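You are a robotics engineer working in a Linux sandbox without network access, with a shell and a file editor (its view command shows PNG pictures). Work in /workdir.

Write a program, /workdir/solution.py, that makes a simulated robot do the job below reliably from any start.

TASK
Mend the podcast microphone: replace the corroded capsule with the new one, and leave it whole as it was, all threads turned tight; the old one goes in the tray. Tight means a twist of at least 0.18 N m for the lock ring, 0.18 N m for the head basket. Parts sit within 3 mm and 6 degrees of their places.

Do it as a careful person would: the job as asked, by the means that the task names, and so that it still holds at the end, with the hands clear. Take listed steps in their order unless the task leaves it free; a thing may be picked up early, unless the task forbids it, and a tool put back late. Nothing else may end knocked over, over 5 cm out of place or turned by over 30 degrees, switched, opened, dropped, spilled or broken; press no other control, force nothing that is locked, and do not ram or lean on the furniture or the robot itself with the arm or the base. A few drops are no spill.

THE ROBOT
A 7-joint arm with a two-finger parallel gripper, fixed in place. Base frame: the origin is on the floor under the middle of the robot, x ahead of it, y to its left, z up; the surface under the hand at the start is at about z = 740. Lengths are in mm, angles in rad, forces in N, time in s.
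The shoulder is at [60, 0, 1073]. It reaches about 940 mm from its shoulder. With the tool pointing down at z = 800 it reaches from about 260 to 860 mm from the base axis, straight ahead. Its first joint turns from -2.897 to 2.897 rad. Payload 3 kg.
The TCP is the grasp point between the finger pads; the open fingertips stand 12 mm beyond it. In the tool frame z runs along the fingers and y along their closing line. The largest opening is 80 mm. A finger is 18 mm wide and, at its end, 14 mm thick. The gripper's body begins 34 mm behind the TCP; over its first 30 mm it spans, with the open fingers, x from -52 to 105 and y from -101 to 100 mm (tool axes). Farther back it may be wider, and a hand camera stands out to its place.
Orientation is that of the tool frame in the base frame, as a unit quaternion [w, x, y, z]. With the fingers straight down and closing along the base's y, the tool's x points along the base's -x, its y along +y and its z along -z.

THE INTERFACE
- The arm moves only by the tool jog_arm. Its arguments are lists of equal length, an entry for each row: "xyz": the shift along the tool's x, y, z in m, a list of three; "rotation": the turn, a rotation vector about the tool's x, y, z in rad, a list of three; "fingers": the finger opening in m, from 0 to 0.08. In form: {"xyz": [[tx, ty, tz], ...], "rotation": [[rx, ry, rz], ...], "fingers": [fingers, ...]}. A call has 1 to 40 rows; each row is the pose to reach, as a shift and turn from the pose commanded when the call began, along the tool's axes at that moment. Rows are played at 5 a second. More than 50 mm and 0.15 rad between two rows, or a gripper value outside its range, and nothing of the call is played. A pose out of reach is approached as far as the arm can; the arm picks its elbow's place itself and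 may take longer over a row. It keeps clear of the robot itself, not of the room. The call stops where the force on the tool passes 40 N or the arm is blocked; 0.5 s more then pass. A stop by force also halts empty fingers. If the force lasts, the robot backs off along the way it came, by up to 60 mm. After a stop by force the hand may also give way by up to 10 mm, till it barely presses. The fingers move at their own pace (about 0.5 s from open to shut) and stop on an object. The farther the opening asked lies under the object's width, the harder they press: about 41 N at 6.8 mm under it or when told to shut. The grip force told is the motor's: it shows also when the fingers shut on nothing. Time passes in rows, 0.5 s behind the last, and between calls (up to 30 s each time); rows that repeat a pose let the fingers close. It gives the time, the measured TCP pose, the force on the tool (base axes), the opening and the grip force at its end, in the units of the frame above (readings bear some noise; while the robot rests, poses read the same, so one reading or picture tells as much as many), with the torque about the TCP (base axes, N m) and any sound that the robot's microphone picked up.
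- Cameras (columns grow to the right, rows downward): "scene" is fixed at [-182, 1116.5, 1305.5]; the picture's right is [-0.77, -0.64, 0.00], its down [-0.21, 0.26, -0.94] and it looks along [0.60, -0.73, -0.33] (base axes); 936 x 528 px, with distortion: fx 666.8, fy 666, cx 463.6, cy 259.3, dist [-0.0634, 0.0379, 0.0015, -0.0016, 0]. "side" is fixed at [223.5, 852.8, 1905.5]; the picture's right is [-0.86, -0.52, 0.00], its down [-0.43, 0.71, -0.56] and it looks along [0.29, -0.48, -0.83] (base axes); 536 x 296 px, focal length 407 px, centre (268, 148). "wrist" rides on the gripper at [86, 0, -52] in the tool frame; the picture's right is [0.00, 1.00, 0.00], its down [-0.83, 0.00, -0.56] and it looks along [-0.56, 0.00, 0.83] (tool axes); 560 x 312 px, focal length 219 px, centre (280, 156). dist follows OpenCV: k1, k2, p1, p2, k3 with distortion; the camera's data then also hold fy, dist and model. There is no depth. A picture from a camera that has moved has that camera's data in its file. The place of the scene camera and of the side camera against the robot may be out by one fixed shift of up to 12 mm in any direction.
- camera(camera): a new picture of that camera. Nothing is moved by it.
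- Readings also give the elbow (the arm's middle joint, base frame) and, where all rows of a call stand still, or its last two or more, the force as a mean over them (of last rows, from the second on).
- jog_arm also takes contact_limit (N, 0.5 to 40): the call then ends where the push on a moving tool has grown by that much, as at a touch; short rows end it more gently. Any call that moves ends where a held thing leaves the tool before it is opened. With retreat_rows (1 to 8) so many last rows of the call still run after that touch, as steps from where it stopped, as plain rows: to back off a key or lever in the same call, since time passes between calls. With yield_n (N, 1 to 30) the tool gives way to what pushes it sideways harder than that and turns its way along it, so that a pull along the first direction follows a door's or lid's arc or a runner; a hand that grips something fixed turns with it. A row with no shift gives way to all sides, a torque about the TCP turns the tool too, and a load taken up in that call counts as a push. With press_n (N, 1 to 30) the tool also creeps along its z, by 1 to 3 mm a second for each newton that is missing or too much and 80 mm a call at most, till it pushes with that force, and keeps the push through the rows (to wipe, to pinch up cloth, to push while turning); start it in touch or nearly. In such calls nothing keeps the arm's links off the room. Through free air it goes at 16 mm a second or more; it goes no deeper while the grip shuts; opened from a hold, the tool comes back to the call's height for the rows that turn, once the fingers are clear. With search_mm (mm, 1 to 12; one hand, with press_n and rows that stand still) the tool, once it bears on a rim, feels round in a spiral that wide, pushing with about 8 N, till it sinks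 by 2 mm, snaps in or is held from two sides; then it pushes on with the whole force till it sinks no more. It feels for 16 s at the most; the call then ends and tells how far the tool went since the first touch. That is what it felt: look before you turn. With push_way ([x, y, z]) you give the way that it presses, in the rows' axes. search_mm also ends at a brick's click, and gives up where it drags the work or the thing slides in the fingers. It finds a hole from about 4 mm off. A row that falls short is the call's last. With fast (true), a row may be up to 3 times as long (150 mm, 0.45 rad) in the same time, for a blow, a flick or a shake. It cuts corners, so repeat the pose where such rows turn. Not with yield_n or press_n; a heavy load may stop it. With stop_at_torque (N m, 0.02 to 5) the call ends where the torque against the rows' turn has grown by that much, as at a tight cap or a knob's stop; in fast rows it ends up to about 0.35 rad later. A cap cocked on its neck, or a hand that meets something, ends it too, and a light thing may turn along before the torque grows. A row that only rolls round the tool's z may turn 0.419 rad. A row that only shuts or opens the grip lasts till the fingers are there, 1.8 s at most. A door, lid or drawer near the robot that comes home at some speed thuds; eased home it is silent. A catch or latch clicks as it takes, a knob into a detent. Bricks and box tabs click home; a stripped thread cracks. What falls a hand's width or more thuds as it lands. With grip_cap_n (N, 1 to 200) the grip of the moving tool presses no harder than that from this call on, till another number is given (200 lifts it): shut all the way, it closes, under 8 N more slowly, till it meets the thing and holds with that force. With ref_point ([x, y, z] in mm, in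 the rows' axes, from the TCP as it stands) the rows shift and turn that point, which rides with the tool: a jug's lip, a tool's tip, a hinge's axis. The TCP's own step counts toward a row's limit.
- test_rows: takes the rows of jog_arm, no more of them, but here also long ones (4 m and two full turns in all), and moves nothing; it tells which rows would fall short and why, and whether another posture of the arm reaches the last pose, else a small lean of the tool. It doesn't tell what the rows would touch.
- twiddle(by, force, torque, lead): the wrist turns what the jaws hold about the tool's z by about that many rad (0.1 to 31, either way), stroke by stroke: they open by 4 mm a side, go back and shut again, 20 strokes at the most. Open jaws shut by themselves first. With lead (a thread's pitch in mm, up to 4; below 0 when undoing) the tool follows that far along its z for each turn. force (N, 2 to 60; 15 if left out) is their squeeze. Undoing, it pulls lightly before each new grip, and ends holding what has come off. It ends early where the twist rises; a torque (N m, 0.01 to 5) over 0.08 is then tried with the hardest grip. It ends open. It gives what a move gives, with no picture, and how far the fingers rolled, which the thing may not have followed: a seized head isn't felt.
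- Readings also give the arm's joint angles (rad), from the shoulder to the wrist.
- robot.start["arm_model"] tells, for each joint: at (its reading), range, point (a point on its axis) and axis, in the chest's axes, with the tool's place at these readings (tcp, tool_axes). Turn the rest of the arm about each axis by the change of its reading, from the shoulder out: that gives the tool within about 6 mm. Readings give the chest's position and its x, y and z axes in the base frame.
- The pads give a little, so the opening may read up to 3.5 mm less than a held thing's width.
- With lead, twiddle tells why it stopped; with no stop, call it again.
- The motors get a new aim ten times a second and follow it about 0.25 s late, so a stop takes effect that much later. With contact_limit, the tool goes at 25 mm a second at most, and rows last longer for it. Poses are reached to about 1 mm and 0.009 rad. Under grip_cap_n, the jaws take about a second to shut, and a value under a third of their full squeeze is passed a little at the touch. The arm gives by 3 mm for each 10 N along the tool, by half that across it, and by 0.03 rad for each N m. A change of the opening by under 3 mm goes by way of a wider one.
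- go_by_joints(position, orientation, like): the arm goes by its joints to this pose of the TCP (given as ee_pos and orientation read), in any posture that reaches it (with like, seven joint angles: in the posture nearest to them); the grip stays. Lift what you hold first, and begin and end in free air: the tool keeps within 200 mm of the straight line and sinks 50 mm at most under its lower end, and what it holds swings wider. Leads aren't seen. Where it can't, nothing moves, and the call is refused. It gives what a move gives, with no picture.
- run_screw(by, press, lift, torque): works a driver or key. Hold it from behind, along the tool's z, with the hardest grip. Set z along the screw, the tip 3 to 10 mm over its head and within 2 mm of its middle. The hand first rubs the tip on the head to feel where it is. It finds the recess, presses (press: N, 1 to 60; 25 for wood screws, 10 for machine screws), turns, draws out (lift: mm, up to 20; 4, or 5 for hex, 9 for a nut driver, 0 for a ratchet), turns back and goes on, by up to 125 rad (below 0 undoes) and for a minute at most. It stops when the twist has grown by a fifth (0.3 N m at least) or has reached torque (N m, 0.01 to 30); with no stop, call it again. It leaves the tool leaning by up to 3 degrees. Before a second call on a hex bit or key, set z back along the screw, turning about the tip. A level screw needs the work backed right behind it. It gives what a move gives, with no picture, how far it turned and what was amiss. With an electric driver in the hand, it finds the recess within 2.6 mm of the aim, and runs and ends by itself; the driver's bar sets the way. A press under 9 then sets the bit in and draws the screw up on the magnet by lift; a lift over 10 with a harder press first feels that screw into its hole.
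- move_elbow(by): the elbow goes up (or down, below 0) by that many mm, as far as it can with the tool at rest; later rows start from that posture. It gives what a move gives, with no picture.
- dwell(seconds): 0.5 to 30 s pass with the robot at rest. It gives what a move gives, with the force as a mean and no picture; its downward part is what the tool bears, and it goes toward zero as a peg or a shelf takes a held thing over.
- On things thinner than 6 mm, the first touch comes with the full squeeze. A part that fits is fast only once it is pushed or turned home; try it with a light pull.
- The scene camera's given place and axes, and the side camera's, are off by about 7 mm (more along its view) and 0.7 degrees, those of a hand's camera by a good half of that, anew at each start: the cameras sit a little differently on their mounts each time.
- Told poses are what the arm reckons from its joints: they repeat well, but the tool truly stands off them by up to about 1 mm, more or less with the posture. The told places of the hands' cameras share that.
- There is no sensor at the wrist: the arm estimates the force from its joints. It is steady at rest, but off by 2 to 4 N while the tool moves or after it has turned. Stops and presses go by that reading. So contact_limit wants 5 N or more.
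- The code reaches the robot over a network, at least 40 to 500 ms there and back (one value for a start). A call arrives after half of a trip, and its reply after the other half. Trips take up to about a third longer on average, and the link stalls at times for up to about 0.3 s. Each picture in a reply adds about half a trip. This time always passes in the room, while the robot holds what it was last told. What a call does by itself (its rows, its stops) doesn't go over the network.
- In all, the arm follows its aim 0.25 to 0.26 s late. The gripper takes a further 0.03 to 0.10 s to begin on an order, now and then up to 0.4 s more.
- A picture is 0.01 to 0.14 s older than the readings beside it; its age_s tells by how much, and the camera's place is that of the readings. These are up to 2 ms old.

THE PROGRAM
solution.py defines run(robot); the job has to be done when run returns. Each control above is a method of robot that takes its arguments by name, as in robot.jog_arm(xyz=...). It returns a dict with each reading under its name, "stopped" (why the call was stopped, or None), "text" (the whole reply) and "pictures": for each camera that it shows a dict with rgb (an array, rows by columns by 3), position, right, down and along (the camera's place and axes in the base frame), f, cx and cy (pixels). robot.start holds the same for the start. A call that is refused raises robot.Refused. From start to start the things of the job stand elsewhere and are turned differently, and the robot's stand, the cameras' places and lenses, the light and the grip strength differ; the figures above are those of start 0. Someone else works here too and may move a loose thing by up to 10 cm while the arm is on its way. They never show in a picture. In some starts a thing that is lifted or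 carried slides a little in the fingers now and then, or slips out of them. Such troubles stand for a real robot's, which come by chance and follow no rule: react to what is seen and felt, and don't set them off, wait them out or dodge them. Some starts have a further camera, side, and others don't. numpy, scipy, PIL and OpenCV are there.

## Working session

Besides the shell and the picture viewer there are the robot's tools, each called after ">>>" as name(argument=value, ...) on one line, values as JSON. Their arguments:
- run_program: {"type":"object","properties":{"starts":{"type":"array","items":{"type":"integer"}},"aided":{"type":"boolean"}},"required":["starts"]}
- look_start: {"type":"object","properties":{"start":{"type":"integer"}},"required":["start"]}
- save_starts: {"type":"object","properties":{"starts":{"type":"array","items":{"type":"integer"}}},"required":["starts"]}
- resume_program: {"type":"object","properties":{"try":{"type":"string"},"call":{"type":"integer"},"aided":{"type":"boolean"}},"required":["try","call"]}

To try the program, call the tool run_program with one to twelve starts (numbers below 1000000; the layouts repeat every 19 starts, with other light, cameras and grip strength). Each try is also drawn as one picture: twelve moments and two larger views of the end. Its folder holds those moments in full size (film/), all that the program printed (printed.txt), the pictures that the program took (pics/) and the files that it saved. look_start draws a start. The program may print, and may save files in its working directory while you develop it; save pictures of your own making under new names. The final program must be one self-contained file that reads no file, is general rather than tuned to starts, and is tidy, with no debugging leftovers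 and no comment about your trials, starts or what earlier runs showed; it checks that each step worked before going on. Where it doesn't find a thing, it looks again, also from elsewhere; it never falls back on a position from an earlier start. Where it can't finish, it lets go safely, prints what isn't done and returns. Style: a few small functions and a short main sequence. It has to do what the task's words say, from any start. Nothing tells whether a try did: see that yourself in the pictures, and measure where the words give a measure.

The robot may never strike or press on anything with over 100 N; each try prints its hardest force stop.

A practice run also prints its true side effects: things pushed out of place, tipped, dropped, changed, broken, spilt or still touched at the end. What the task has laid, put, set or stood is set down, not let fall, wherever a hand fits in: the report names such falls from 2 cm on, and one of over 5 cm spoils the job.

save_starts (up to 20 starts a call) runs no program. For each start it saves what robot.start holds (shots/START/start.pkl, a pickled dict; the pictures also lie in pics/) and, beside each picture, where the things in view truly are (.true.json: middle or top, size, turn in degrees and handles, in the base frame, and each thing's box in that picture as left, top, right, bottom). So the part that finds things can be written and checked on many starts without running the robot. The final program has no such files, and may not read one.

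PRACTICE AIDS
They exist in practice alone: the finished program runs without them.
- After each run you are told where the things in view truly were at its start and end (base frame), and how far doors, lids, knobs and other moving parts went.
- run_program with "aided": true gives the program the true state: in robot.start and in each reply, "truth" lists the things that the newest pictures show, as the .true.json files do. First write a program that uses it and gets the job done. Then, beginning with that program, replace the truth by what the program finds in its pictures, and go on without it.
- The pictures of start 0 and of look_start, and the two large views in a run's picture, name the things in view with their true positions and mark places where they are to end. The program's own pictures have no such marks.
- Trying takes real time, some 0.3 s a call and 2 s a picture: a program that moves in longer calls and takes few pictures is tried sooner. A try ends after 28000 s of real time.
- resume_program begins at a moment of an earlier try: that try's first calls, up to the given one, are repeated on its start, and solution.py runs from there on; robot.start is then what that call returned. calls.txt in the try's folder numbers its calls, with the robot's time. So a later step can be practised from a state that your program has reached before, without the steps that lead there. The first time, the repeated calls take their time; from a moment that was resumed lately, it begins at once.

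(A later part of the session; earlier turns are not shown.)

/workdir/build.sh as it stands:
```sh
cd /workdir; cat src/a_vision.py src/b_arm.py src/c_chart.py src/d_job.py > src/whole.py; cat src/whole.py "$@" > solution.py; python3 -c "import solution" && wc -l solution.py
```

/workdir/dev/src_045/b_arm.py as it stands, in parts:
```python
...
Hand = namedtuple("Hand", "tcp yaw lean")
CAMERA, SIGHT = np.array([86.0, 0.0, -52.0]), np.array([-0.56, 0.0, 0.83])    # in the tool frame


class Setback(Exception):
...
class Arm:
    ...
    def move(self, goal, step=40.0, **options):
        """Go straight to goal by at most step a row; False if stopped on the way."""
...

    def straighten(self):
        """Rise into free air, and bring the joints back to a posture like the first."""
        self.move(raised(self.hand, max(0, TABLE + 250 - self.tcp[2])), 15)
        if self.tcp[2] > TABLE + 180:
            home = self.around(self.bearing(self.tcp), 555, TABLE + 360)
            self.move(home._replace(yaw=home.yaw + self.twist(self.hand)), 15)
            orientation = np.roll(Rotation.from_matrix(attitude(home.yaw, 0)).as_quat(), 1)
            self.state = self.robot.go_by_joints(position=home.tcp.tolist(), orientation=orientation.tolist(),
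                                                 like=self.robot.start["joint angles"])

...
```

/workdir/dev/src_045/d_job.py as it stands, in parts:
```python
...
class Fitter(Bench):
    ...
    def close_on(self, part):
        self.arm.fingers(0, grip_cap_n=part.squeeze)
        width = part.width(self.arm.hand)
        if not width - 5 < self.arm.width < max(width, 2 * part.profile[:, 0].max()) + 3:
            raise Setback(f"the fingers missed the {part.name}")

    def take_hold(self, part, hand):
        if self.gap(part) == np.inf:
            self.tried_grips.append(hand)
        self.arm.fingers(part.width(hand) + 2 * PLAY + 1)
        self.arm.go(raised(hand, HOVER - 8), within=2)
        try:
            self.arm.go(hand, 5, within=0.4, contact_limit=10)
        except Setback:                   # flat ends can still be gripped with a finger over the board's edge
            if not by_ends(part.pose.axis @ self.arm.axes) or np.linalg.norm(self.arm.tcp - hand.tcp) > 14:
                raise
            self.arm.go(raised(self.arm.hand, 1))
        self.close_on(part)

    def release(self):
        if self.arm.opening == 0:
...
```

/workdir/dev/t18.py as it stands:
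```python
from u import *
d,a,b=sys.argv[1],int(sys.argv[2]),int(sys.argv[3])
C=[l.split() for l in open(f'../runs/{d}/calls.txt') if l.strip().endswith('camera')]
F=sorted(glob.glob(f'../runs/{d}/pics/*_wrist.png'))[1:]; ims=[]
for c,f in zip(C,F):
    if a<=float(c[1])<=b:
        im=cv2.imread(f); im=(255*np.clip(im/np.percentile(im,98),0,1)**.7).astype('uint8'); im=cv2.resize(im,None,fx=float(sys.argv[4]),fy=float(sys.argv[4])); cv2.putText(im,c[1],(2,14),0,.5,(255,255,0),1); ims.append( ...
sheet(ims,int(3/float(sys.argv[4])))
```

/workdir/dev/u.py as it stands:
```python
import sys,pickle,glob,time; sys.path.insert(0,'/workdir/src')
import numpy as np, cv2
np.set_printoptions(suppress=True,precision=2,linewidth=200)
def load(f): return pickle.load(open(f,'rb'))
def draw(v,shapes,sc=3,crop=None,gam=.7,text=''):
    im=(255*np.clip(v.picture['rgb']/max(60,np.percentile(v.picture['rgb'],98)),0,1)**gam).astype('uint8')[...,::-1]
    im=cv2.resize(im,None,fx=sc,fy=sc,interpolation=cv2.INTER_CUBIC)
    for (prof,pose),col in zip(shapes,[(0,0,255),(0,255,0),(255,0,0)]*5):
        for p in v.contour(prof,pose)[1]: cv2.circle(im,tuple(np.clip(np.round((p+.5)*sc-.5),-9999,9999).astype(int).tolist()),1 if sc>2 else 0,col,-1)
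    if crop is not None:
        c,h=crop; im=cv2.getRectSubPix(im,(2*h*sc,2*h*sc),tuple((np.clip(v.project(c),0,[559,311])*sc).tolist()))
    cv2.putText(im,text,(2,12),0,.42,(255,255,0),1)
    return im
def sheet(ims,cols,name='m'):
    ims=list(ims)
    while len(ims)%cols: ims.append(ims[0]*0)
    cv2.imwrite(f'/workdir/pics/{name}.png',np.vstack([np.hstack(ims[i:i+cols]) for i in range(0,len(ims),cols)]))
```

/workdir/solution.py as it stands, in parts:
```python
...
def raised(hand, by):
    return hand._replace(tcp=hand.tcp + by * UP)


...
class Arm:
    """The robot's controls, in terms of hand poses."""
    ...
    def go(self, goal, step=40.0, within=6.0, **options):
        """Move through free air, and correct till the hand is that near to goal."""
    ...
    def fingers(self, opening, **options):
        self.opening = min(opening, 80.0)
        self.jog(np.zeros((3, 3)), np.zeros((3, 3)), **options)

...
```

>>> run_program(starts=[66,67,68,69,70,71,72,73,74,75])

```text
start 66: the program ran to its end; ended at 919 s after 440 calls; force stops 0; side effects: none; picture: runs/047_start66/film.png
truly, at the start (base frame, mm): new capsule middle [516.0, 619.0, 772.0], turned 45.0 degrees; head basket middle [530.0, 410.0, 846.0], turned -90.0 degrees; tray top [530.0, 120.0, 758.0], turned -90.0 degrees; podcast microphone middle [530.0, 410.0, 793.0], turned -90.0 degrees; red scrap tray middle [530.0, 120.0, 765.0], turned -90.0 degrees; beige kit board middle [580.0, 410.0, 753.0], turned -90.0 degrees
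truly, at the end (base frame, mm): new capsule middle [530.0, 410.0, 841.0], turned 31.0 degrees; head basket middle [530.0, 410.0, 846.0], turned 133.0 degrees; corroded capsule middle [529.0, 121.0, 776.0], turned -117.0 degrees; tray top [530.0, 120.0, 758.0], turned -90.0 degrees; podcast microphone middle [530.0, 410.0, 793.0], turned -92.0 degrees; beige kit board middle [580.0, 410.0, 753.0], turned -90.0 degrees; microphone leaflet middle [854.0, 449.0, 873.0], turned -88.0 degrees; red scrap tray middle [530.0, 120.0, 765.0], turned -90.0 degrees
the lock ring is tight: 0.68 N m
the head basket is tight: 0.60 N m
the microphone is mended

start 67: the program ran to its end; ended at 797 s after 411 calls; force stops 0; side effects: none; picture: runs/047_start67/film.png
truly, at the start (base frame, mm): new capsule middle [594.0, 565.0, 772.0], turned -117.0 degrees; head basket middle [530.0, 260.0, 846.0], turned -90.0 degrees; tray top [530.0, -30.0, 758.0], turned -90.0 degrees; podcast microphone middle [530.0, 260.0, 793.0], turned -90.0 degrees; beige kit board middle [580.0, 260.0, 753.0], turned -90.0 degrees
truly, at the end (base frame, mm): new capsule middle [530.0, 259.0, 841.0], turned -135.0 degrees; head basket middle [530.0, 259.0, 846.0], turned 140.0 degrees; corroded capsule middle [529.0, -30.0, 776.0], turned -122.0 degrees; tray top [530.0, -30.0, 758.0], turned -90.0 degrees; podcast microphone middle [530.0, 259.0, 793.0], turned -91.0 degrees; beige kit board middle [580.0, 260.0, 753.0], turned -90.0 degrees; red scrap tray middle [530.0, -30.0, 765.0], turned -90.0 degrees; microphone leaflet middle [857.0, 368.0, 873.0], turned -88.0 degrees
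the lock ring is tight: 0.42 N m
the head basket is tight: 0.78 N m
the microphone is mended

start 68: the program ran to its end; ended at 751 s after 392 calls; force stops 0; side effects: none; picture: runs/047_start68/film.png
truly, at the start (base frame, mm): new capsule middle [506.0, 532.0, 772.0], turned 179.0 degrees; head basket middle [530.0, 360.0, 846.0], turned -90.0 degrees; tray top [530.0, 70.0, 758.0], turned -90.0 degrees; podcast microphone middle [530.0, 360.0, 793.0], turned -90.0 degrees; red scrap tray middle [530.0, 70.0, 765.0], turned -90.0 degrees; beige kit board middle [580.0, 360.0, 753.0], turned -90.0 degrees
truly, at the end (base frame, mm): new capsule middle [530.0, 360.0, 841.0], turned 165.0 degrees; head basket middle [530.0, 360.0, 846.0], turned 136.0 degrees; corroded capsule middle [529.0, 70.0, 776.0], turned -119.0 degrees; tray top [530.0, 70.0, 758.0], turned -90.0 degrees; podcast microphone middle [530.0, 360.0, 793.0], turned -90.0 degrees; beige kit board middle [580.0, 360.0, 753.0], turned -90.0 degrees; microphone leaflet middle [851.0, 335.0, 873.0], turned -91.0 degrees; red scrap tray middle [530.0, 70.0, 765.0], turned -90.0 degrees
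the lock ring is tight: 0.42 N m
the head basket is tight: 0.47 N m
the microphone is mended

start 69: the program ran to its end; ended at 836 s after 448 calls; force stops 0; side effects: none; picture: runs/047_start69/film.png
truly, at the start (base frame, mm): new capsule middle [547.0, 549.0, 772.0], turned -19.0 degrees; head basket middle [580.0, 410.0, 846.0], turned -90.0 degrees; tray top [580.0, 120.0, 758.0], turned -90.0 degrees; podcast microphone middle [580.0, 410.0, 793.0], turned -90.0 degrees
truly, at the end (base frame, mm): new capsule middle [580.0, 410.0, 841.0], turned -27.0 degrees; head basket middle [580.0, 410.0, 846.0], turned 137.0 degrees; corroded capsule middle [601.0, 120.0, 771.0], turned -174.0 degrees; tray top [580.0, 120.0, 758.0], turned -90.0 degrees; podcast microphone middle [580.0, 410.0, 793.0], turned -90.0 degrees; beige kit board middle [630.0, 410.0, 753.0], turned -90.0 degrees; microphone leaflet middle [909.0, 453.0, 873.0], turned -90.0 degrees; red scrap tray middle [580.0, 120.0, 765.0], turned -90.0 degrees
setback: it slipped out of the fingers
the lock ring is tight: 0.32 N m
the head basket is tight: 0.47 N m
the microphone is mended

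start 70: the program ran to its end; ended at 748 s after 406 calls; force stops 0; side effects: none; picture: runs/047_start70/film.png
truly, at the start (base frame, mm): new capsule middle [252.0, 699.0, 772.0], turned -8.0 degrees; head basket middle [544.0, 488.0, 846.0], turned -45.0 degrees; tray top [750.0, 283.0, 758.0], turned -45.0 degrees
truly, at the end (base frame, mm): new capsule middle [544.0, 488.0, 841.0], turned -38.0 degrees; head basket middle [544.0, 488.0, 846.0], turned -177.0 degrees; corroded capsule middle [752.0, 281.0, 776.0], turned -57.0 degrees; tray top [750.0, 283.0, 758.0], turned -45.0 degrees; podcast microphone middle [544.0, 488.0, 793.0], turned -45.0 degrees; beige kit board middle [580.0, 523.0, 753.0], turned -45.0 degrees; red scrap tray middle [750.0, 283.0, 765.0], turned -45.0 degrees; microphone leaflet middle [779.0, 735.0, 873.0], turned -42.0 degrees
the lock ring is tight: 0.43 N m
the head basket is tight: 0.63 N m
the microphone is mended

start 71: the program ran to its end; ended at 711 s after 387 calls; force stops 0; side effects: none; picture: runs/047_start71/film.png
truly, at the start (base frame, mm): new capsule middle [541.0, 563.0, 772.0], turned 12.0 degrees; head basket middle [530.0, 210.0, 846.0], turned -90.0 degrees; tray top [530.0, -80.0, 758.0], turned -90.0 degrees; podcast microphone middle [530.0, 210.0, 793.0], turned -90.0 degrees; beige kit board middle [580.0, 210.0, 753.0], turned -90.0 degrees; red scrap tray middle [530.0, -80.0, 765.0], turned -90.0 degrees
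truly, at the end (base frame, mm): new capsule middle [529.0, 210.0, 841.0], turned -14.0 degrees; head basket middle [530.0, 210.0, 846.0], turned 140.0 degrees; corroded capsule middle [528.0, -80.0, 776.0], turned -112.0 degrees; tray top [530.0, -80.0, 758.0], turned -90.0 degrees; podcast microphone middle [530.0, 210.0, 793.0], turned -90.0 degrees; beige kit board middle [580.0, 210.0, 753.0], turned -90.0 degrees; red scrap tray middle [530.0, -80.0, 765.0], turned -90.0 degrees; microphone leaflet middle [869.0, 148.0, 873.0], turned -93.0 degrees
the lock ring is tight: 0.64 N m
the head basket is tight: 0.60 N m
the microphone is mended

start 72: the program ran to its end; ended at 734 s after 394 calls; force stops 0; side effects: none; picture: runs/047_start72/film.png
truly, at the start (base frame, mm): new capsule middle [570.0, 553.0, 772.0], turned -97.0 degrees; head basket middle [530.0, 360.0, 846.0], turned -90.0 degrees; tray top [530.0, 70.0, 758.0], turned -90.0 degrees; red scrap tray middle [530.0, 70.0, 765.0], turned -90.0 degrees; podcast microphone middle [530.0, 360.0, 793.0], turned -90.0 degrees; beige kit board middle [580.0, 360.0, 753.0], turned -90.0 degrees
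truly, at the end (base frame, mm): new capsule middle [529.0, 360.0, 841.0], turned -108.0 degrees; head basket middle [529.0, 359.0, 846.0], turned 136.0 degrees; corroded capsule middle [529.0, 70.0, 776.0], turned -108.0 degrees; tray top [530.0, 70.0, 758.0], turned -90.0 degrees; podcast microphone middle [529.0, 359.0, 793.0], turned -91.0 degrees; beige kit board middle [580.0, 360.0, 753.0], turned -90.0 degrees; red scrap tray middle [530.0, 70.0, 765.0], turned -90.0 degrees; microphone leaflet middle [877.0, 401.0, 873.0], turned -89.0 degrees
the lock ring is tight: 0.36 N m
the head basket is tight: 0.37 N m
the microphone is mended

start 73: the program ran to its end; ended at 877 s after 474 calls; force stops 0; side effects: none; picture: runs/047_start73/film.png
truly, at the start (base frame, mm): new capsule middle [340.0, 727.0, 753.0], turned 50.0 degrees; head basket middle [615.0, 417.0, 846.0], turned -45.0 degrees; tray top [820.0, 212.0, 758.0], turned -45.0 degrees; podcast microphone middle [615.0, 417.0, 793.0], turned -45.0 degrees
truly, at the end (base frame, mm): new capsule middle [614.0, 417.0, 841.0], turned 178.0 degrees; head basket middle [614.0, 417.0, 846.0], turned -178.0 degrees; corroded capsule middle [819.0, 211.0, 776.0], turned -66.0 degrees; tray top [820.0, 212.0, 758.0], turned -45.0 degrees; podcast microphone middle [614.0, 417.0, 793.0], turned -46.0 degrees; beige kit board middle [650.0, 452.0, 753.0], turned -45.0 degrees; microphone leaflet middle [827.0, 680.0, 873.0], turned -46.0 degrees; red scrap tray middle [820.0, 212.0, 765.0], turned -45.0 degrees
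the lock ring is tight: 0.45 N m
the head basket is tight: 0.35 N m
the microphone is mended

start 74: the program ran to its end; ended at 819 s after 421 calls; force stops 0; side effects: none; picture: runs/047_start74/film.png
truly, at the start (base frame, mm): new capsule middle [735.0, 577.0, 772.0], turned 38.0 degrees; head basket middle [680.0, 210.0, 846.0], turned -90.0 degrees; tray top [680.0, -80.0, 758.0], turned -90.0 degrees; podcast microphone middle [680.0, 210.0, 793.0], turned -90.0 degrees; beige kit board middle [730.0, 210.0, 753.0], turned -90.0 degrees
truly, at the end (base frame, mm): new capsule middle [680.0, 210.0, 841.0], turned 111.0 degrees; head basket middle [680.0, 210.0, 846.0], turned 133.0 degrees; corroded capsule middle [681.0, -81.0, 776.0], turned -104.0 degrees; tray top [680.0, -80.0, 758.0], turned -90.0 degrees; podcast microphone middle [680.0, 210.0, 793.0], turned -90.0 degrees; beige kit board middle [730.0, 210.0, 753.0], turned -90.0 degrees; microphone leaflet middle [1001.0, 267.0, 873.0], turned -88.0 degrees; red scrap tray middle [680.0, -80.0, 765.0], turned -90.0 degrees
the lock ring is tight: 0.53 N m
the head basket is tight: 0.50 N m
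the microphone is mended

start 75: the program ran to its end; ended at 744 s after 401 calls; force stops 0; side effects: none; picture: runs/047_start75/film.png
truly, at the start (base frame, mm): new capsule middle [569.0, 529.0, 772.0], turned -40.0 degrees; head basket middle [530.0, 310.0, 846.0], turned -90.0 degrees; tray top [530.0, 20.0, 758.0], turned -90.0 degrees; red scrap tray middle [530.0, 20.0, 765.0], turned -90.0 degrees; folded yellow t-shirt middle [763.0, -210.0, 777.0], turned -89.0 degrees
truly, at the end (base frame, mm): new capsule middle [530.0, 310.0, 841.0], turned -53.0 degrees; head basket middle [530.0, 310.0, 846.0], turned 138.0 degrees; corroded capsule middle [529.0, 20.0, 776.0], turned -111.0 degrees; tray top [530.0, 20.0, 758.0], turned -90.0 degrees; podcast microphone middle [530.0, 310.0, 793.0], turned -91.0 degrees; beige kit board middle [580.0, 310.0, 753.0], turned -90.0 degrees; red scrap tray middle [530.0, 20.0, 765.0], turned -90.0 degrees; microphone leaflet middle [863.0, 245.0, 873.0], turned -93.0 degrees
the lock ring is tight: 0.49 N m
the head basket is tight: 0.30 N m
the microphone is mended
```

```bash
cd /workdir; grep -n dwell runs/047_start69/calls.txt runs/046_start60/calls.txt; cat dev/x1.py; cat dev/hooks.py | head -60; cd dev; python3 t18.py 046_start61 375 440 0.75; cp ../pics/m.png ../pics/m61.png
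```

```text
runs/047_start69/calls.txt:176:176 340.2 s dwell
runs/046_start60/calls.txt:179:179 318.2 s dwell
runs/046_start60/calls.txt:213:213 382.4 s dwell

def run(robot):
    arm=Arm(robot); arm.rest()
    def show(tag):
        r=robot.camera(camera='wrist'); t=r.get('truth',[]); t=t.get('things',t) if isinstance(t,dict) else t
        print(tag,'%.3f'%arm.twist(arm.hand),arm.width,arm.state['ft_torque'][2],[x.get('yaw') for x in t if x['name'] in('lock ring','podcast microphone')])
    p=np.array([529.7,210,840.6]); h=Hand(p,arm.bearing(p)+0.8,0)
    arm.go(raised(h,45)); arm.fingers(54); arm.go(h,5,within=.4)
    for k in range(4):
        show('open'); arm.fingers(0,grip_cap_n=200); show('shut')
        for i in range(5): arm.roll(0.025,step=.03); show(' r')
        arm.fingers(54)
    show('open'); arm.go(raised(h,45))


# ======== development hooks ========
import sys, pickle, time, traceback
np.set_printoptions(suppress=True, precision=2, linewidth=200)
_T={}; _n=[0]; _F=[None]
def _note(r):
    t=r.get('truth',[])
    if isinstance(t,dict): t=t.get('things',t)
    for x in t:
        k=x['name']; o=_T.get(k)
        if o and 'centre' in x and k in ('podcast microphone','red scrap tray','yellow t-shirt','microphone leaflet') and (np.abs(np.subtract(x['centre'],o['centre'])).max()>1.5 or abs(x.get('yaw',0)-o.get('yaw',0))>2): print('   !!MOVED',k,o['centre'],x['centre'],o.get('yaw'),x.get('yaw'))
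        _T[k]=x
def _tr(n):
    t=_T.get(n); return (t['centre'],t.get('tilt')) if t else None
def _fmt(a):
    if isinstance(a,Part): return a.name
    if isinstance(a,Hand): return 'H(%s tw%.2f l%.2f)'%(a.tcp.round(1),_F[0].arm.twist(a),a.lean)
    if isinstance(a,Pose): return 'P(%s %s)'%(a.centre.round(1),a.axis)
    if isinstance(a,(float,np.floating)): return '%.2f'%a
    if isinstance(a,np.ndarray): return str(a.round(1))
    if isinstance(a,(int,bool,np.bool_,str,type(None))): return str(a)
    return '.'
def _wrap(cls,name):
    f=getattr(cls,name)
    def g(s,*a,**k):
        print('%6.1f %s'%(s.arm.state['time_s'],name),*map(_fmt,a)); r=f(s,*a,**k)
        if name in('lower','screw_down','choose','resistance'): print('       ->',_fmt(r),_tr(s.held.name) if s.held and name=='lower' else '')
        if name in('calibrate','track_microphone'): print('       mic',s.foot,'%.2f'%_sup[-1][1],_tr('podcast microphone'),s.mount*[1,1,1,57,57,57] if name=='calibrate' else '')
        if name in('check_hold','pick'): print('       in hand',_fmt(s.in_hand))
        return r
    setattr(cls,name,g)
for n in 'calibrate find_microphone track_microphone survey inspect search confirm check_hold choose'.split(): _wrap(Bench,n)
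for n in 'approach take_hold let_go unscrew screw_down pick offer lower set_down insert resistance'.split(): _wrap(Fitter,n)
_sup=[]; _refine=refine
def refine(*a,**k):
    r=_refine(*a,**k); _sup.append(r); return r
_rec=Bench.recognise
def _recognise(s,part,*a,**k):
    del _sup[:]; r=_rec(s,part,*a,**k)
    print('       REC',sys._getframe(1).f_code.co_name,'p%d'%_n[0],part.name,_fmt(r),'sup',_fmt(next((x[1] for x in _sup if x[0] is r),None)),np.array([x[1] for x in _sup]),'true',_tr(part.name)); return r
Bench.recognise=_recognise
def _look(s):
    r=s.robot.camera(camera='wrist'); _note(r); _n[0]+=1
    r.update(T=dict(_T),last={k:v for k,v in s.arm.state.items() if k not in('pictures','truth','text')},mount=s.mount.copy(),foot=s.foot,held=s.held and s.held.name,in_hand=s.in_hand and tuple(s.in_hand),poses={p.name:p.pose and tuple(p.pose) for p in s.parts})
    f=sys._getframe(1)
    while f.f_code.co_name in('look_from','<listcomp>','g'): f=f.f_back
    pickle.dump(r,open('p%03d_%s.pkl'%(_n[0],f.f_code.co_name),'wb'))
    return View(r['pictures']['wrist'],s.mount)
Bench.look=_look
_init=Bench.__init__
def _i(s,*a): _init(s,*a); _F[0]=s
Bench.__init__=_i
_jog=Arm.jog
def _j(s,sh,tu,**k):
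    try: return _jog(s,sh,tu,**k)
    finally:
        l=s.state; _note(l); who=sys._getframe(1).f_code.co_name
        odd=[x[:90] for x in l['text'].split('\n') if x.startswith(('sound','out of'))]
        if l['stopped'] or odd or who=='roll' or (who=='fingers' and s.opening==0) or l['elbow'][2]<1000:
```

View /workdir/runs/047_start69/film.png

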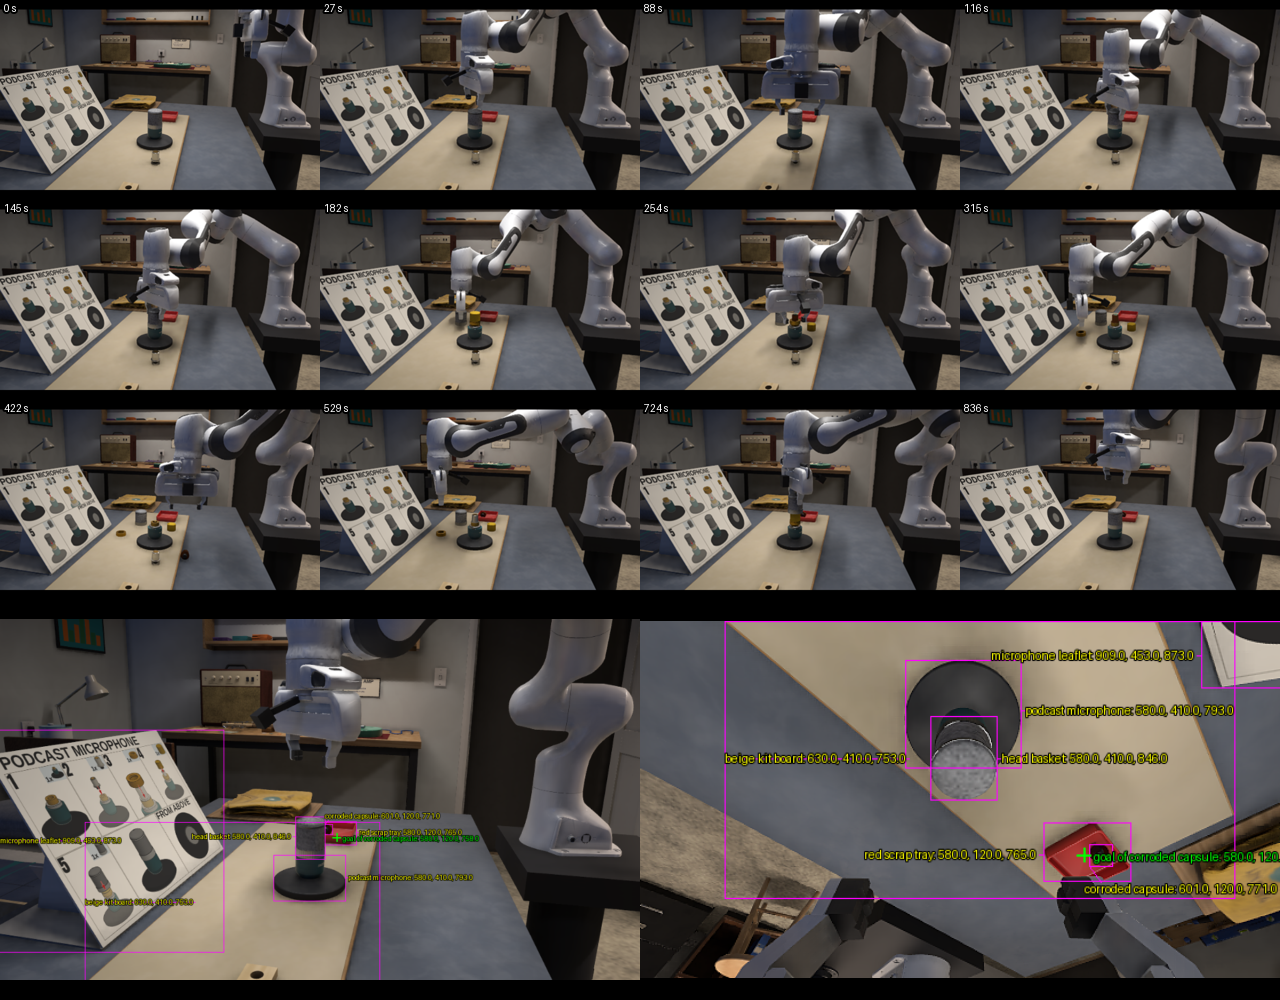

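View /workdir/pics/m61.png

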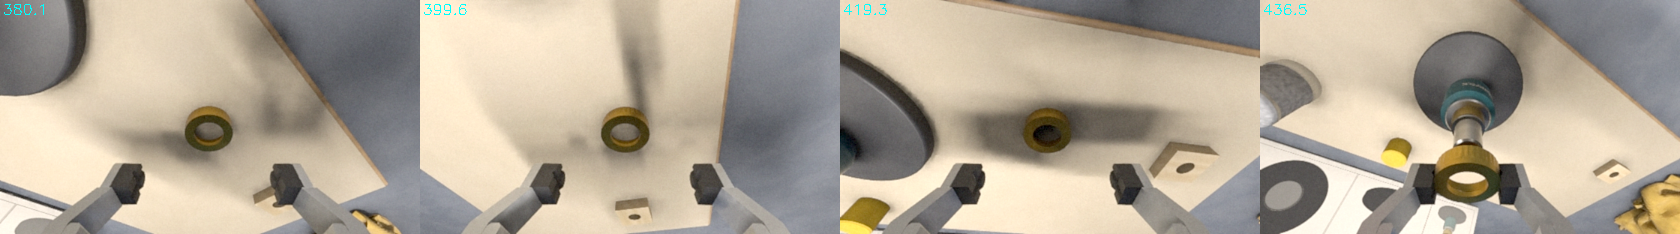

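```bash
cd /workdir/dev; python3 t18.py 047_start69 325 470 0.6; cp ../pics/m.png ../pics/m69.png; python3 t18.py 046_start60 300 470 0.6; cp ../pics/m.png ../pics/m60.png; cd ..; cmp solution.py runs/047_start69/solution.py && echo same
```

```text
same
```

```bash
cd /workdir; cp solution.py dev/solution_047.py; cat > dev/x3.py <<'E'

def run(robot):
    print(robot.start['text'])
    arm = Arm(robot); arm.opening = arm.width
    arm.fingers(0, grip_cap_n=200)
    print(arm.state['text'])
    arm.fingers(54)
    print(arm.state['text'])
    for k in range(3):
        arm.go(raised(arm.hand, 0.7), within=0.3)
        arm.fingers(0, grip_cap_n=200)
        print('raised', k, arm.tcp, arm.width, arm.state['contact_force'], arm.state['stopped'])
        arm.fingers(54)
    arm.go(raised(arm.hand, 45))
E
sh build.sh dev/x3.py
```

```text
1100 solution.py
```

View /workdir/pics/m69.png

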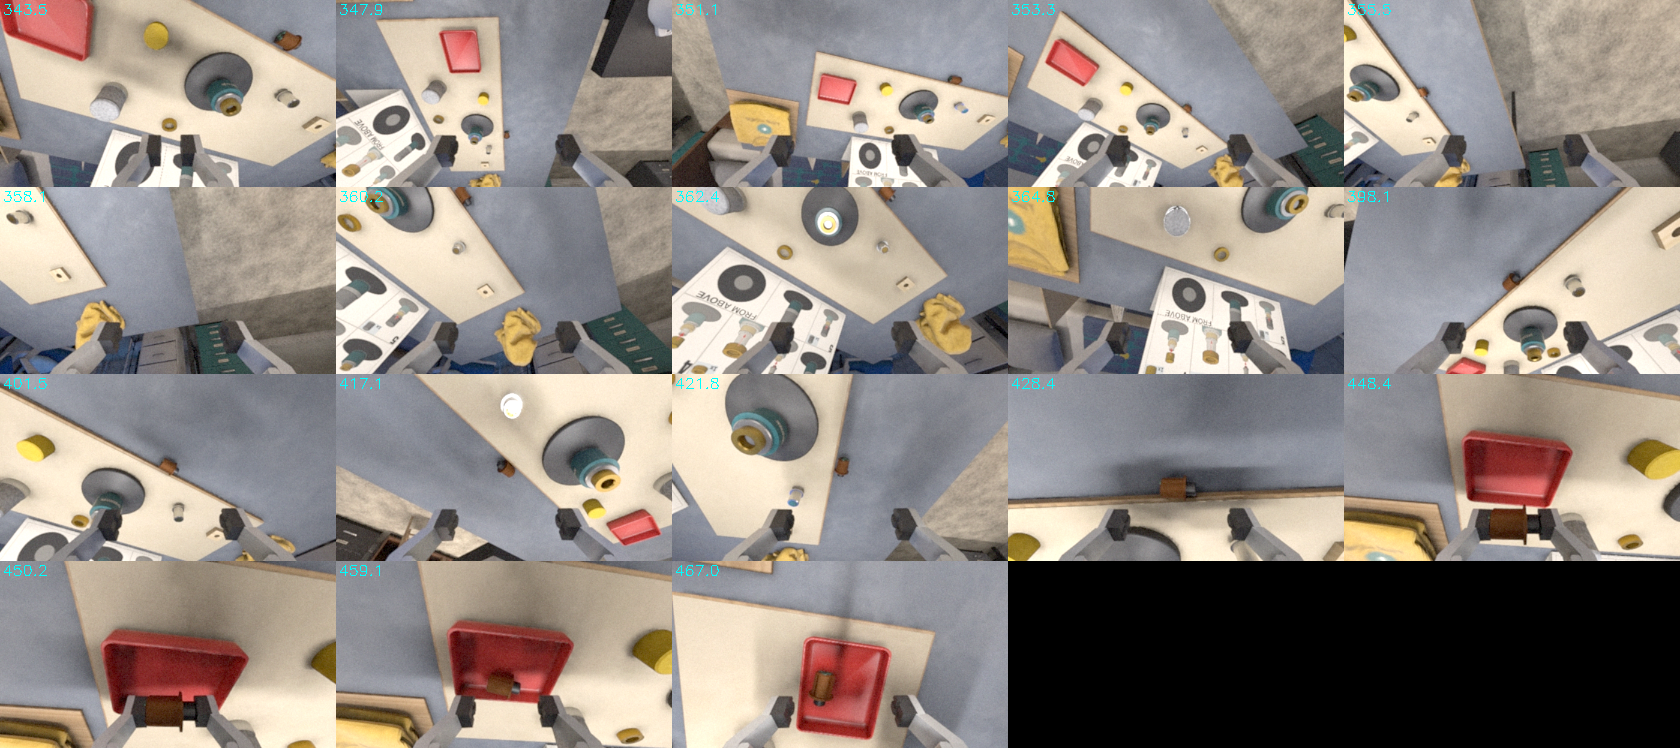

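View /workdir/pics/m60.png

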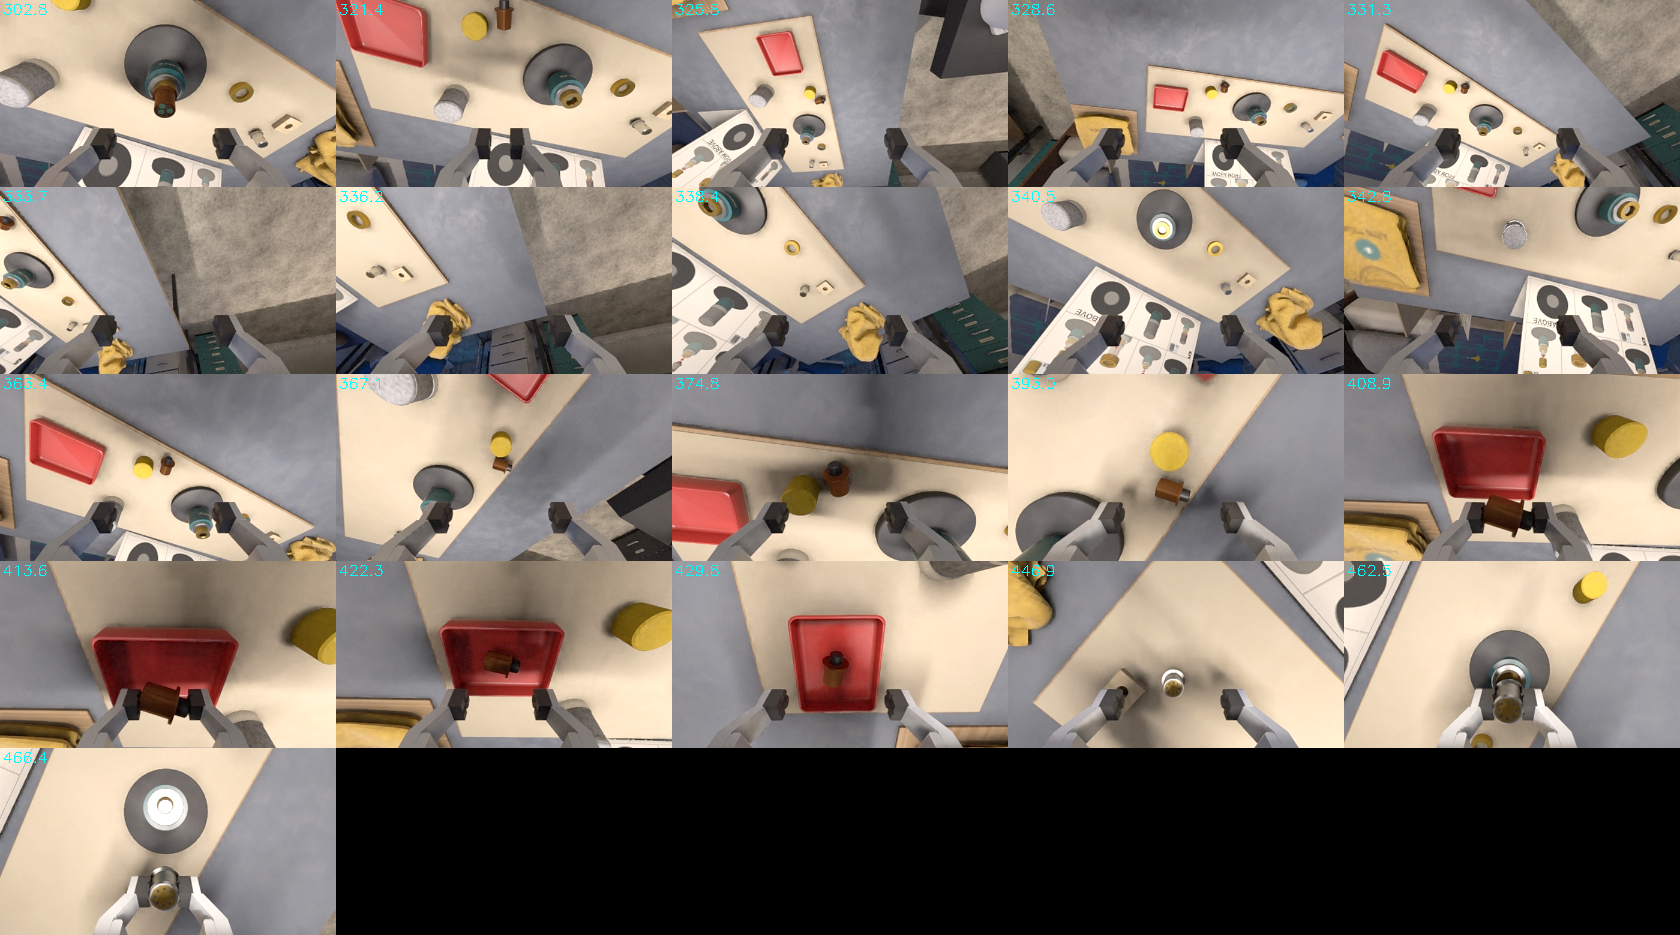

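>>> resume_program(try="046_start61", call=228)

```text
start 61: the program ran to its end; ended at 406 s after 16 calls; force stops 1, the hardest at 40 N; side effects: none; picture: runs/048_start61/film.png
truly, at the start (base frame, mm): new capsule middle [609.0, 540.0, 772.0], turned 153.0 degrees; head basket middle [530.0, 360.0, 846.0], turned -90.0 degrees; tray top [530.0, 70.0, 758.0], turned -90.0 degrees; red scrap tray middle [530.0, 70.0, 765.0], turned -90.0 degrees; podcast microphone middle [530.0, 360.0, 793.0], turned -90.0 degrees
truly, at the end (base frame, mm): new capsule middle [531.0, 360.0, 841.0], turned 146.0 degrees; lock ring middle [511.0, 520.0, 760.0], turned 149.0 degrees; head basket middle [630.0, 181.0, 786.0], turned 119.0 degrees; corroded capsule middle [533.0, 70.0, 776.0], turned -120.0 degrees; tray top [530.0, 70.0, 758.0], turned -90.0 degrees; podcast microphone middle [531.0, 360.0, 793.0], turned -90.0 degrees; beige kit board middle [580.0, 360.0, 753.0], turned -90.0 degrees; yellow t-shirt middle [550.0, 894.0, 775.0], its own corners (two of the hem, then the upper outer ends) [[545.0, 813.0, 742.0], [527.0, 889.0, 741.0], [648.0, 910.0, 741.0], [477.0, 833.0, 743.0]], the middle of its top edge [602.0, 986.0, 742.0], 17% lying open; microphone leaflet middle [873.0, 329.0, 873.0], turned -90.0 degrees
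time_s: 387.4
ee_pos: [512.0, 522.2, 767.4]
orientation: [0.001, -0.371, 0.929, 0.0]
contact_force: [-4.9, -1.4, 12.2]
ft_torque: [-0.11, -0.3, -0.16]
gripper_width: 53.8
finger_force: 0.0
joint angles: [-1.58, -1.176, 2.231, 1.513, 1.052, 0.997, -0.421]
elbow: [127.9, 311.0, 1147.9]
joints allow a turn about the tool's z of: [2.443, -3.491]
chest position: [-0.3, -0.4, 1073.2]
chest axes: [[1.0, 0.0, 0.0003], [0.0, 1.0, 0.0003], [-0.0003, -0.0003, 1.0]]
time_s: 388.3
ee_pos: [512.8, 522.0, 767.5]
orientation: [0.001, -0.37, 0.929, -0.001]
contact_force: [1.9, -1.8, 0.0]
mean force: [-6.07, -2.41, 15.13]
ft_torque: [0.3, 0.2, -0.05]
gripper_width: 48.6
finger_force: 0.0
joint angles: [-1.58, -1.176, 2.229, 1.515, 1.052, 0.995, -0.419]
elbow: [127.9, 311.0, 1147.9]
joints allow a turn about the tool's z of: [2.443, -3.491]
chest position: [-0.1, -0.2, 1073.2]
chest axes: [[1.0, 0.0, 0.0001], [0.0, 1.0, 0.0001], [-0.0001, -0.0001, 1.0]]
stops so far: 1, the hardest at 40 N
stopped in row 1: the force on the tool passed its limit at 40 N (the readings are from after the stop); the commanded pose is now the measured one
time_s: 389.7
ee_pos: [512.8, 522.0, 767.5]
orientation: [0.001, -0.37, 0.929, -0.001]
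contact_force: [2.1, 1.0, -2.7]
mean force: [1.7, 0.57, -1.93]
ft_torque: [0.2, 0.02, -0.05]
gripper_width: 53.8
finger_force: 0.0
joint angles: [-1.58, -1.175, 2.229, 1.517, 1.054, 0.995, -0.421]
elbow: [128.0, 310.1, 1148.1]
joints allow a turn about the tool's z of: [2.443, -3.491]
chest position: [0.0, -0.1, 1073.2]
chest axes: [[1.0, 0.0, 0.0], [0.0, 1.0, 0.0], [0.0, 0.0, 1.0]]
stops so far: 1, the hardest at 40 N
raised 0 [513.2 521.6 767.5] 36.2 [1.5, -0.2, -2.5] None
raised 1 [513.  521.6 768.5] 36.2 [2.0, -0.3, -3.5] None
raised 2 [513.1 521.6 769.5] 36.2 [1.9, 1.1, -2.2] None
```

```bash
cd /workdir; python3 - <<'E'
def sub(path, old, new):
    s = open(path).read(); assert s.count(old) == 1, (path, old); open(path, 'w').write(s.replace(old, new))
sub('src/b_arm.py', '''    # in the tool frame
''', '''    # in the tool frame
GIVE = 0.3                                # how far the arm yields along the tool for each N
''')
sub('src/b_arm.py', '''    def straighten(self):
''', '''    def ease_off(self):
        """Rise just enough to stop bearing on what is below."""
        push = self.state["contact_force"][2]
        if push > 5:
            self.move(raised(self.hand, GIVE * push))

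    def straighten(self):
''')
sub('src/d_job.py', '''            self.arm.go(raised(self.arm.hand, 1))
        self.close_on(part)
''', '''            self.arm.go(raised(self.arm.hand, 1))
        self.arm.ease_off()
        self.close_on(part)
''')
E
sh build.sh; diff dev/solution_047.py solution.py
```

```text
1094 solution.py
176a177
> GIVE = 0.3                                # how far the arm yields along the tool for each N
297a299,304
>     def ease_off(self):
>         """Rise just enough to stop bearing on what is below."""
>         push = self.state["contact_force"][2]
>         if push > 5:
>             self.move(raised(self.hand, GIVE * push))
> 
815a823
>         self.arm.ease_off()
```

>>> run_program(starts=[61,76,77,78,79,80,81,82,83,84])

```text
start 61: the program ran to its end; ended at 719 s after 406 calls; force stops 0; side effects: none; picture: runs/049_start61/film.png
truly, at the start (base frame, mm): new capsule middle [609.0, 540.0, 772.0], turned 153.0 degrees; head basket middle [530.0, 360.0, 846.0], turned -90.0 degrees; tray top [530.0, 70.0, 758.0], turned -90.0 degrees; red scrap tray middle [530.0, 70.0, 765.0], turned -90.0 degrees; podcast microphone middle [530.0, 360.0, 793.0], turned -90.0 degrees
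truly, at the end (base frame, mm): new capsule middle [530.0, 359.0, 841.0], turned 134.0 degrees; head basket middle [530.0, 359.0, 846.0], turned 101.0 degrees; corroded capsule middle [531.0, 69.0, 776.0], turned -119.0 degrees; tray top [530.0, 70.0, 758.0], turned -90.0 degrees; podcast microphone middle [530.0, 359.0, 793.0], turned -90.0 degrees; beige kit board middle [580.0, 360.0, 753.0], turned -90.0 degrees; red scrap tray middle [530.0, 70.0, 765.0], turned -90.0 degrees; microphone leaflet middle [873.0, 329.0, 873.0], turned -90.0 degrees
the lock ring is tight: 0.36 N m
the head basket is tight: 0.55 N m
the microphone is mended

start 76: the program ran to its end; ended at 706 s after 386 calls; force stops 0; side effects: none; picture: runs/049_start76/film.png
truly, at the start (base frame, mm): new capsule middle [514.0, 475.0, 772.0], turned -63.0 degrees; head basket middle [530.0, 310.0, 846.0], turned -90.0 degrees; tray top [530.0, 20.0, 758.0], turned -90.0 degrees
truly, at the end (base frame, mm): new capsule middle [530.0, 309.0, 841.0], turned -77.0 degrees; head basket middle [530.0, 310.0, 846.0], turned 139.0 degrees; corroded capsule middle [530.0, 20.0, 776.0], turned -121.0 degrees; tray top [530.0, 20.0, 758.0], turned -90.0 degrees; podcast microphone middle [530.0, 310.0, 793.0], turned -90.0 degrees; beige kit board middle [580.0, 310.0, 753.0], turned -90.0 degrees; microphone leaflet middle [850.0, 356.0, 873.0], turned -89.0 degrees; red scrap tray middle [530.0, 20.0, 765.0], turned -90.0 degrees
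the lock ring is tight: 0.34 N m
the head basket is tight: 0.26 N m
the microphone is mended

start 77: the program ran to its end; ended at 775 s after 425 calls; force stops 0; side effects: none; picture: runs/049_start77/film.png
truly, at the start (base frame, mm): new capsule middle [628.0, 509.0, 772.0], turned 60.0 degrees; head basket middle [680.0, 260.0, 846.0], turned -90.0 degrees; tray top [680.0, -30.0, 758.0], turned -90.0 degrees; red scrap tray middle [680.0, -30.0, 765.0], turned -90.0 degrees; podcast microphone middle [680.0, 260.0, 793.0], turned -90.0 degrees
truly, at the end (base frame, mm): new capsule middle [679.0, 261.0, 841.0], turned 41.0 degrees; head basket middle [679.0, 261.0, 846.0], turned 136.0 degrees; corroded capsule middle [679.0, -30.0, 776.0], turned -114.0 degrees; tray top [680.0, -30.0, 758.0], turned -90.0 degrees; podcast microphone middle [679.0, 261.0, 793.0], turned -90.0 degrees; beige kit board middle [730.0, 260.0, 753.0], turned -90.0 degrees; red scrap tray middle [680.0, -30.0, 765.0], turned -90.0 degrees; microphone leaflet middle [1025.0, 279.0, 873.0], turned -92.0 degrees
the lock ring is tight: 0.32 N m
the head basket is tight: 0.54 N m
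the microphone is mended

start 78: the program ran to its end; ended at 719 s after 396 calls; force stops 0; side effects: none; picture: runs/049_start78/film.png
truly, at the start (base frame, mm): new capsule middle [736.0, 451.0, 772.0], turned 52.0 degrees; head basket middle [680.0, 310.0, 846.0], turned -90.0 degrees; tray top [680.0, 20.0, 758.0], turned -90.0 degrees; podcast microphone middle [680.0, 310.0, 793.0], turned -90.0 degrees
truly, at the end (base frame, mm): new capsule middle [680.0, 309.0, 841.0], turned 45.0 degrees; head basket middle [680.0, 310.0, 846.0], turned 140.0 degrees; corroded capsule middle [681.0, 20.0, 776.0], turned -103.0 degrees; tray top [680.0, 20.0, 758.0], turned -90.0 degrees; podcast microphone middle [680.0, 310.0, 793.0], turned -90.0 degrees; beige kit board middle [730.0, 310.0, 753.0], turned -90.0 degrees; microphone leaflet middle [1001.0, 314.0, 873.0], turned -89.0 degrees; red scrap tray middle [680.0, 20.0, 765.0], turned -90.0 degrees
the lock ring is tight: 0.70 N m
the head basket is tight: 0.57 N m
the microphone is mended

start 79: the program ran to its end; ended at 763 s after 414 calls; force stops 0; side effects: none; picture: runs/049_start79/film.png
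truly, at the start (base frame, mm): new capsule middle [682.0, 613.0, 772.0], turned 151.0 degrees; head basket middle [630.0, 360.0, 846.0], turned -90.0 degrees; tray top [630.0, 70.0, 758.0], turned -90.0 degrees; red scrap tray middle [630.0, 70.0, 765.0], turned -90.0 degrees
truly, at the end (base frame, mm): new capsule middle [630.0, 359.0, 841.0], turned 47.0 degrees; head basket middle [630.0, 360.0, 846.0], turned 141.0 degrees; corroded capsule middle [629.0, 69.0, 776.0], turned -104.0 degrees; tray top [630.0, 70.0, 758.0], turned -90.0 degrees; podcast microphone middle [630.0, 360.0, 793.0], turned -90.0 degrees; beige kit board middle [680.0, 360.0, 753.0], turned -90.0 degrees; red scrap tray middle [630.0, 70.0, 765.0], turned -90.0 degrees; microphone leaflet middle [955.0, 461.0, 873.0], turned -93.0 degrees
the lock ring is tight: 0.31 N m
the head basket is tight: 0.66 N m
the microphone is mended

start 80: the program ran to its end; ended at 733 s after 394 calls; force stops 0; side effects: none; picture: runs/049_start80/film.png
truly, at the start (base frame, mm): new capsule middle [609.0, 540.0, 772.0], turned 153.0 degrees; head basket middle [530.0, 360.0, 846.0], turned -90.0 degrees; tray top [530.0, 70.0, 758.0], turned -90.0 degrees; podcast microphone middle [530.0, 360.0, 793.0], turned -90.0 degrees
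truly, at the end (base frame, mm): new capsule middle [531.0, 359.0, 841.0], turned 146.0 degrees; head basket middle [531.0, 360.0, 846.0], turned 136.0 degrees; corroded capsule middle [531.0, 70.0, 776.0], turned -119.0 degrees; tray top [530.0, 70.0, 758.0], turned -90.0 degrees; podcast microphone middle [531.0, 360.0, 793.0], turned -90.0 degrees; beige kit board middle [580.0, 360.0, 753.0], turned -90.0 degrees; red scrap tray middle [530.0, 70.0, 765.0], turned -90.0 degrees; microphone leaflet middle [873.0, 329.0, 873.0], turned -90.0 degrees
the lock ring is tight: 0.34 N m
the head basket is tight: 0.39 N m
the microphone is mended

start 81: the program ran to its end; ended at 747 s after 410 calls; force stops 0; side effects: none; picture: runs/049_start81/film.png
truly, at the start (base frame, mm): new capsule middle [550.0, 641.0, 772.0], turned -80.0 degrees; head basket middle [530.0, 310.0, 846.0], turned -90.0 degrees; tray top [530.0, 20.0, 758.0], turned -90.0 degrees; red scrap tray middle [530.0, 20.0, 765.0], turned -90.0 degrees; podcast microphone middle [530.0, 310.0, 793.0], turned -90.0 degrees; beige kit board middle [580.0, 310.0, 753.0], turned -90.0 degrees
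truly, at the end (base frame, mm): new capsule middle [530.0, 311.0, 841.0], turned -100.0 degrees; head basket middle [530.0, 310.0, 846.0], turned 140.0 degrees; corroded capsule middle [529.0, 19.0, 776.0], turned -121.0 degrees; tray top [530.0, 20.0, 758.0], turned -90.0 degrees; podcast microphone middle [530.0, 310.0, 793.0], turned -90.0 degrees; beige kit board middle [580.0, 310.0, 753.0], turned -90.0 degrees; red scrap tray middle [530.0, 20.0, 765.0], turned -90.0 degrees; microphone leaflet middle [873.0, 294.0, 873.0], turned -91.0 degrees
the lock ring is tight: 0.66 N m
the head basket is tight: 0.36 N m
the microphone is mended

start 82: the program ran to its end; ended at 697 s after 411 calls; force stops 0; side effects: none; picture: runs/049_start82/film.png
truly, at the start (base frame, mm): new capsule middle [668.0, 489.0, 772.0], turned 91.0 degrees; head basket middle [630.0, 360.0, 846.0], turned -90.0 degrees; tray top [630.0, 70.0, 758.0], turned -90.0 degrees
truly, at the end (base frame, mm): new capsule middle [630.0, 361.0, 841.0], turned 96.0 degrees; head basket middle [630.0, 361.0, 846.0], turned 139.0 degrees; corroded capsule middle [630.0, 69.0, 776.0], turned -104.0 degrees; tray top [630.0, 70.0, 758.0], turned -90.0 degrees; podcast microphone middle [630.0, 361.0, 793.0], turned -90.0 degrees; beige kit board middle [680.0, 360.0, 753.0], turned -90.0 degrees; red scrap tray middle [630.0, 70.0, 765.0], turned -90.0 degrees; microphone leaflet middle [967.0, 321.0, 873.0], turned -94.0 degrees
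the lock ring is tight: 0.34 N m
the head basket is tight: 0.56 N m
the microphone is mended

start 83: the program ran to its end; ended at 879 s after 433 calls; force stops 0; side effects: none; picture: runs/049_start83/film.png
truly, at the start (base frame, mm): new capsule middle [648.0, 495.0, 772.0], turned 94.0 degrees; head basket middle [580.0, 260.0, 846.0], turned -90.0 degrees; tray top [580.0, -30.0, 758.0], turned -90.0 degrees; red scrap tray middle [580.0, -30.0, 765.0], turned -90.0 degrees
truly, at the end (base frame, mm): new capsule middle [580.0, 260.0, 841.0], turned 92.0 degrees; head basket middle [580.0, 260.0, 846.0], turned 139.0 degrees; corroded capsule middle [580.0, -30.0, 776.0], turned -108.0 degrees; tray top [580.0, -30.0, 758.0], turned -90.0 degrees; podcast microphone middle [580.0, 260.0, 793.0], turned -90.0 degrees; beige kit board middle [630.0, 260.0, 753.0], turned -90.0 degrees; microphone leaflet middle [908.0, 289.0, 873.0], turned -90.0 degrees; red scrap tray middle [580.0, -30.0, 765.0], turned -90.0 degrees
the lock ring is tight: 0.49 N m
the head basket is tight: 0.43 N m
the microphone is mended

start 84: the program ran to its end; ended at 1169 s after 525 calls; force stops 0; side effects: none; picture: runs/049_start84/film.png
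truly, at the start (base frame, mm): new capsule middle [507.0, 718.0, 753.0], turned 5.0 degrees; head basket middle [530.0, 310.0, 846.0], turned -90.0 degrees; tray top [530.0, 20.0, 758.0], turned -90.0 degrees; podcast microphone middle [530.0, 310.0, 793.0], turned -90.0 degrees; beige kit board middle [580.0, 310.0, 753.0], turned -90.0 degrees
truly, at the end (base frame, mm): new capsule middle [529.0, 309.0, 841.0], turned -162.0 degrees; head basket middle [530.0, 310.0, 846.0], turned 136.0 degrees; corroded capsule middle [529.0, 19.0, 776.0], turned -121.0 degrees; tray top [530.0, 20.0, 758.0], turned -90.0 degrees; podcast microphone middle [530.0, 310.0, 793.0], turned -90.0 degrees; beige kit board middle [580.0, 310.0, 753.0], turned -90.0 degrees; microphone leaflet middle [856.0, 337.0, 873.0], turned -87.0 degrees; red scrap tray middle [530.0, 20.0, 765.0], turned -90.0 degrees
setback: it slipped out of the fingers
setback: the new capsule clings to a finger
setback: the new capsule clings to a finger
setback: the hand couldn't get where it was sent
setback: the hand couldn't get where it was sent
the lock ring is tight: 0.35 N m
the head basket is tight: 0.31 N m
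the microphone is mended
```

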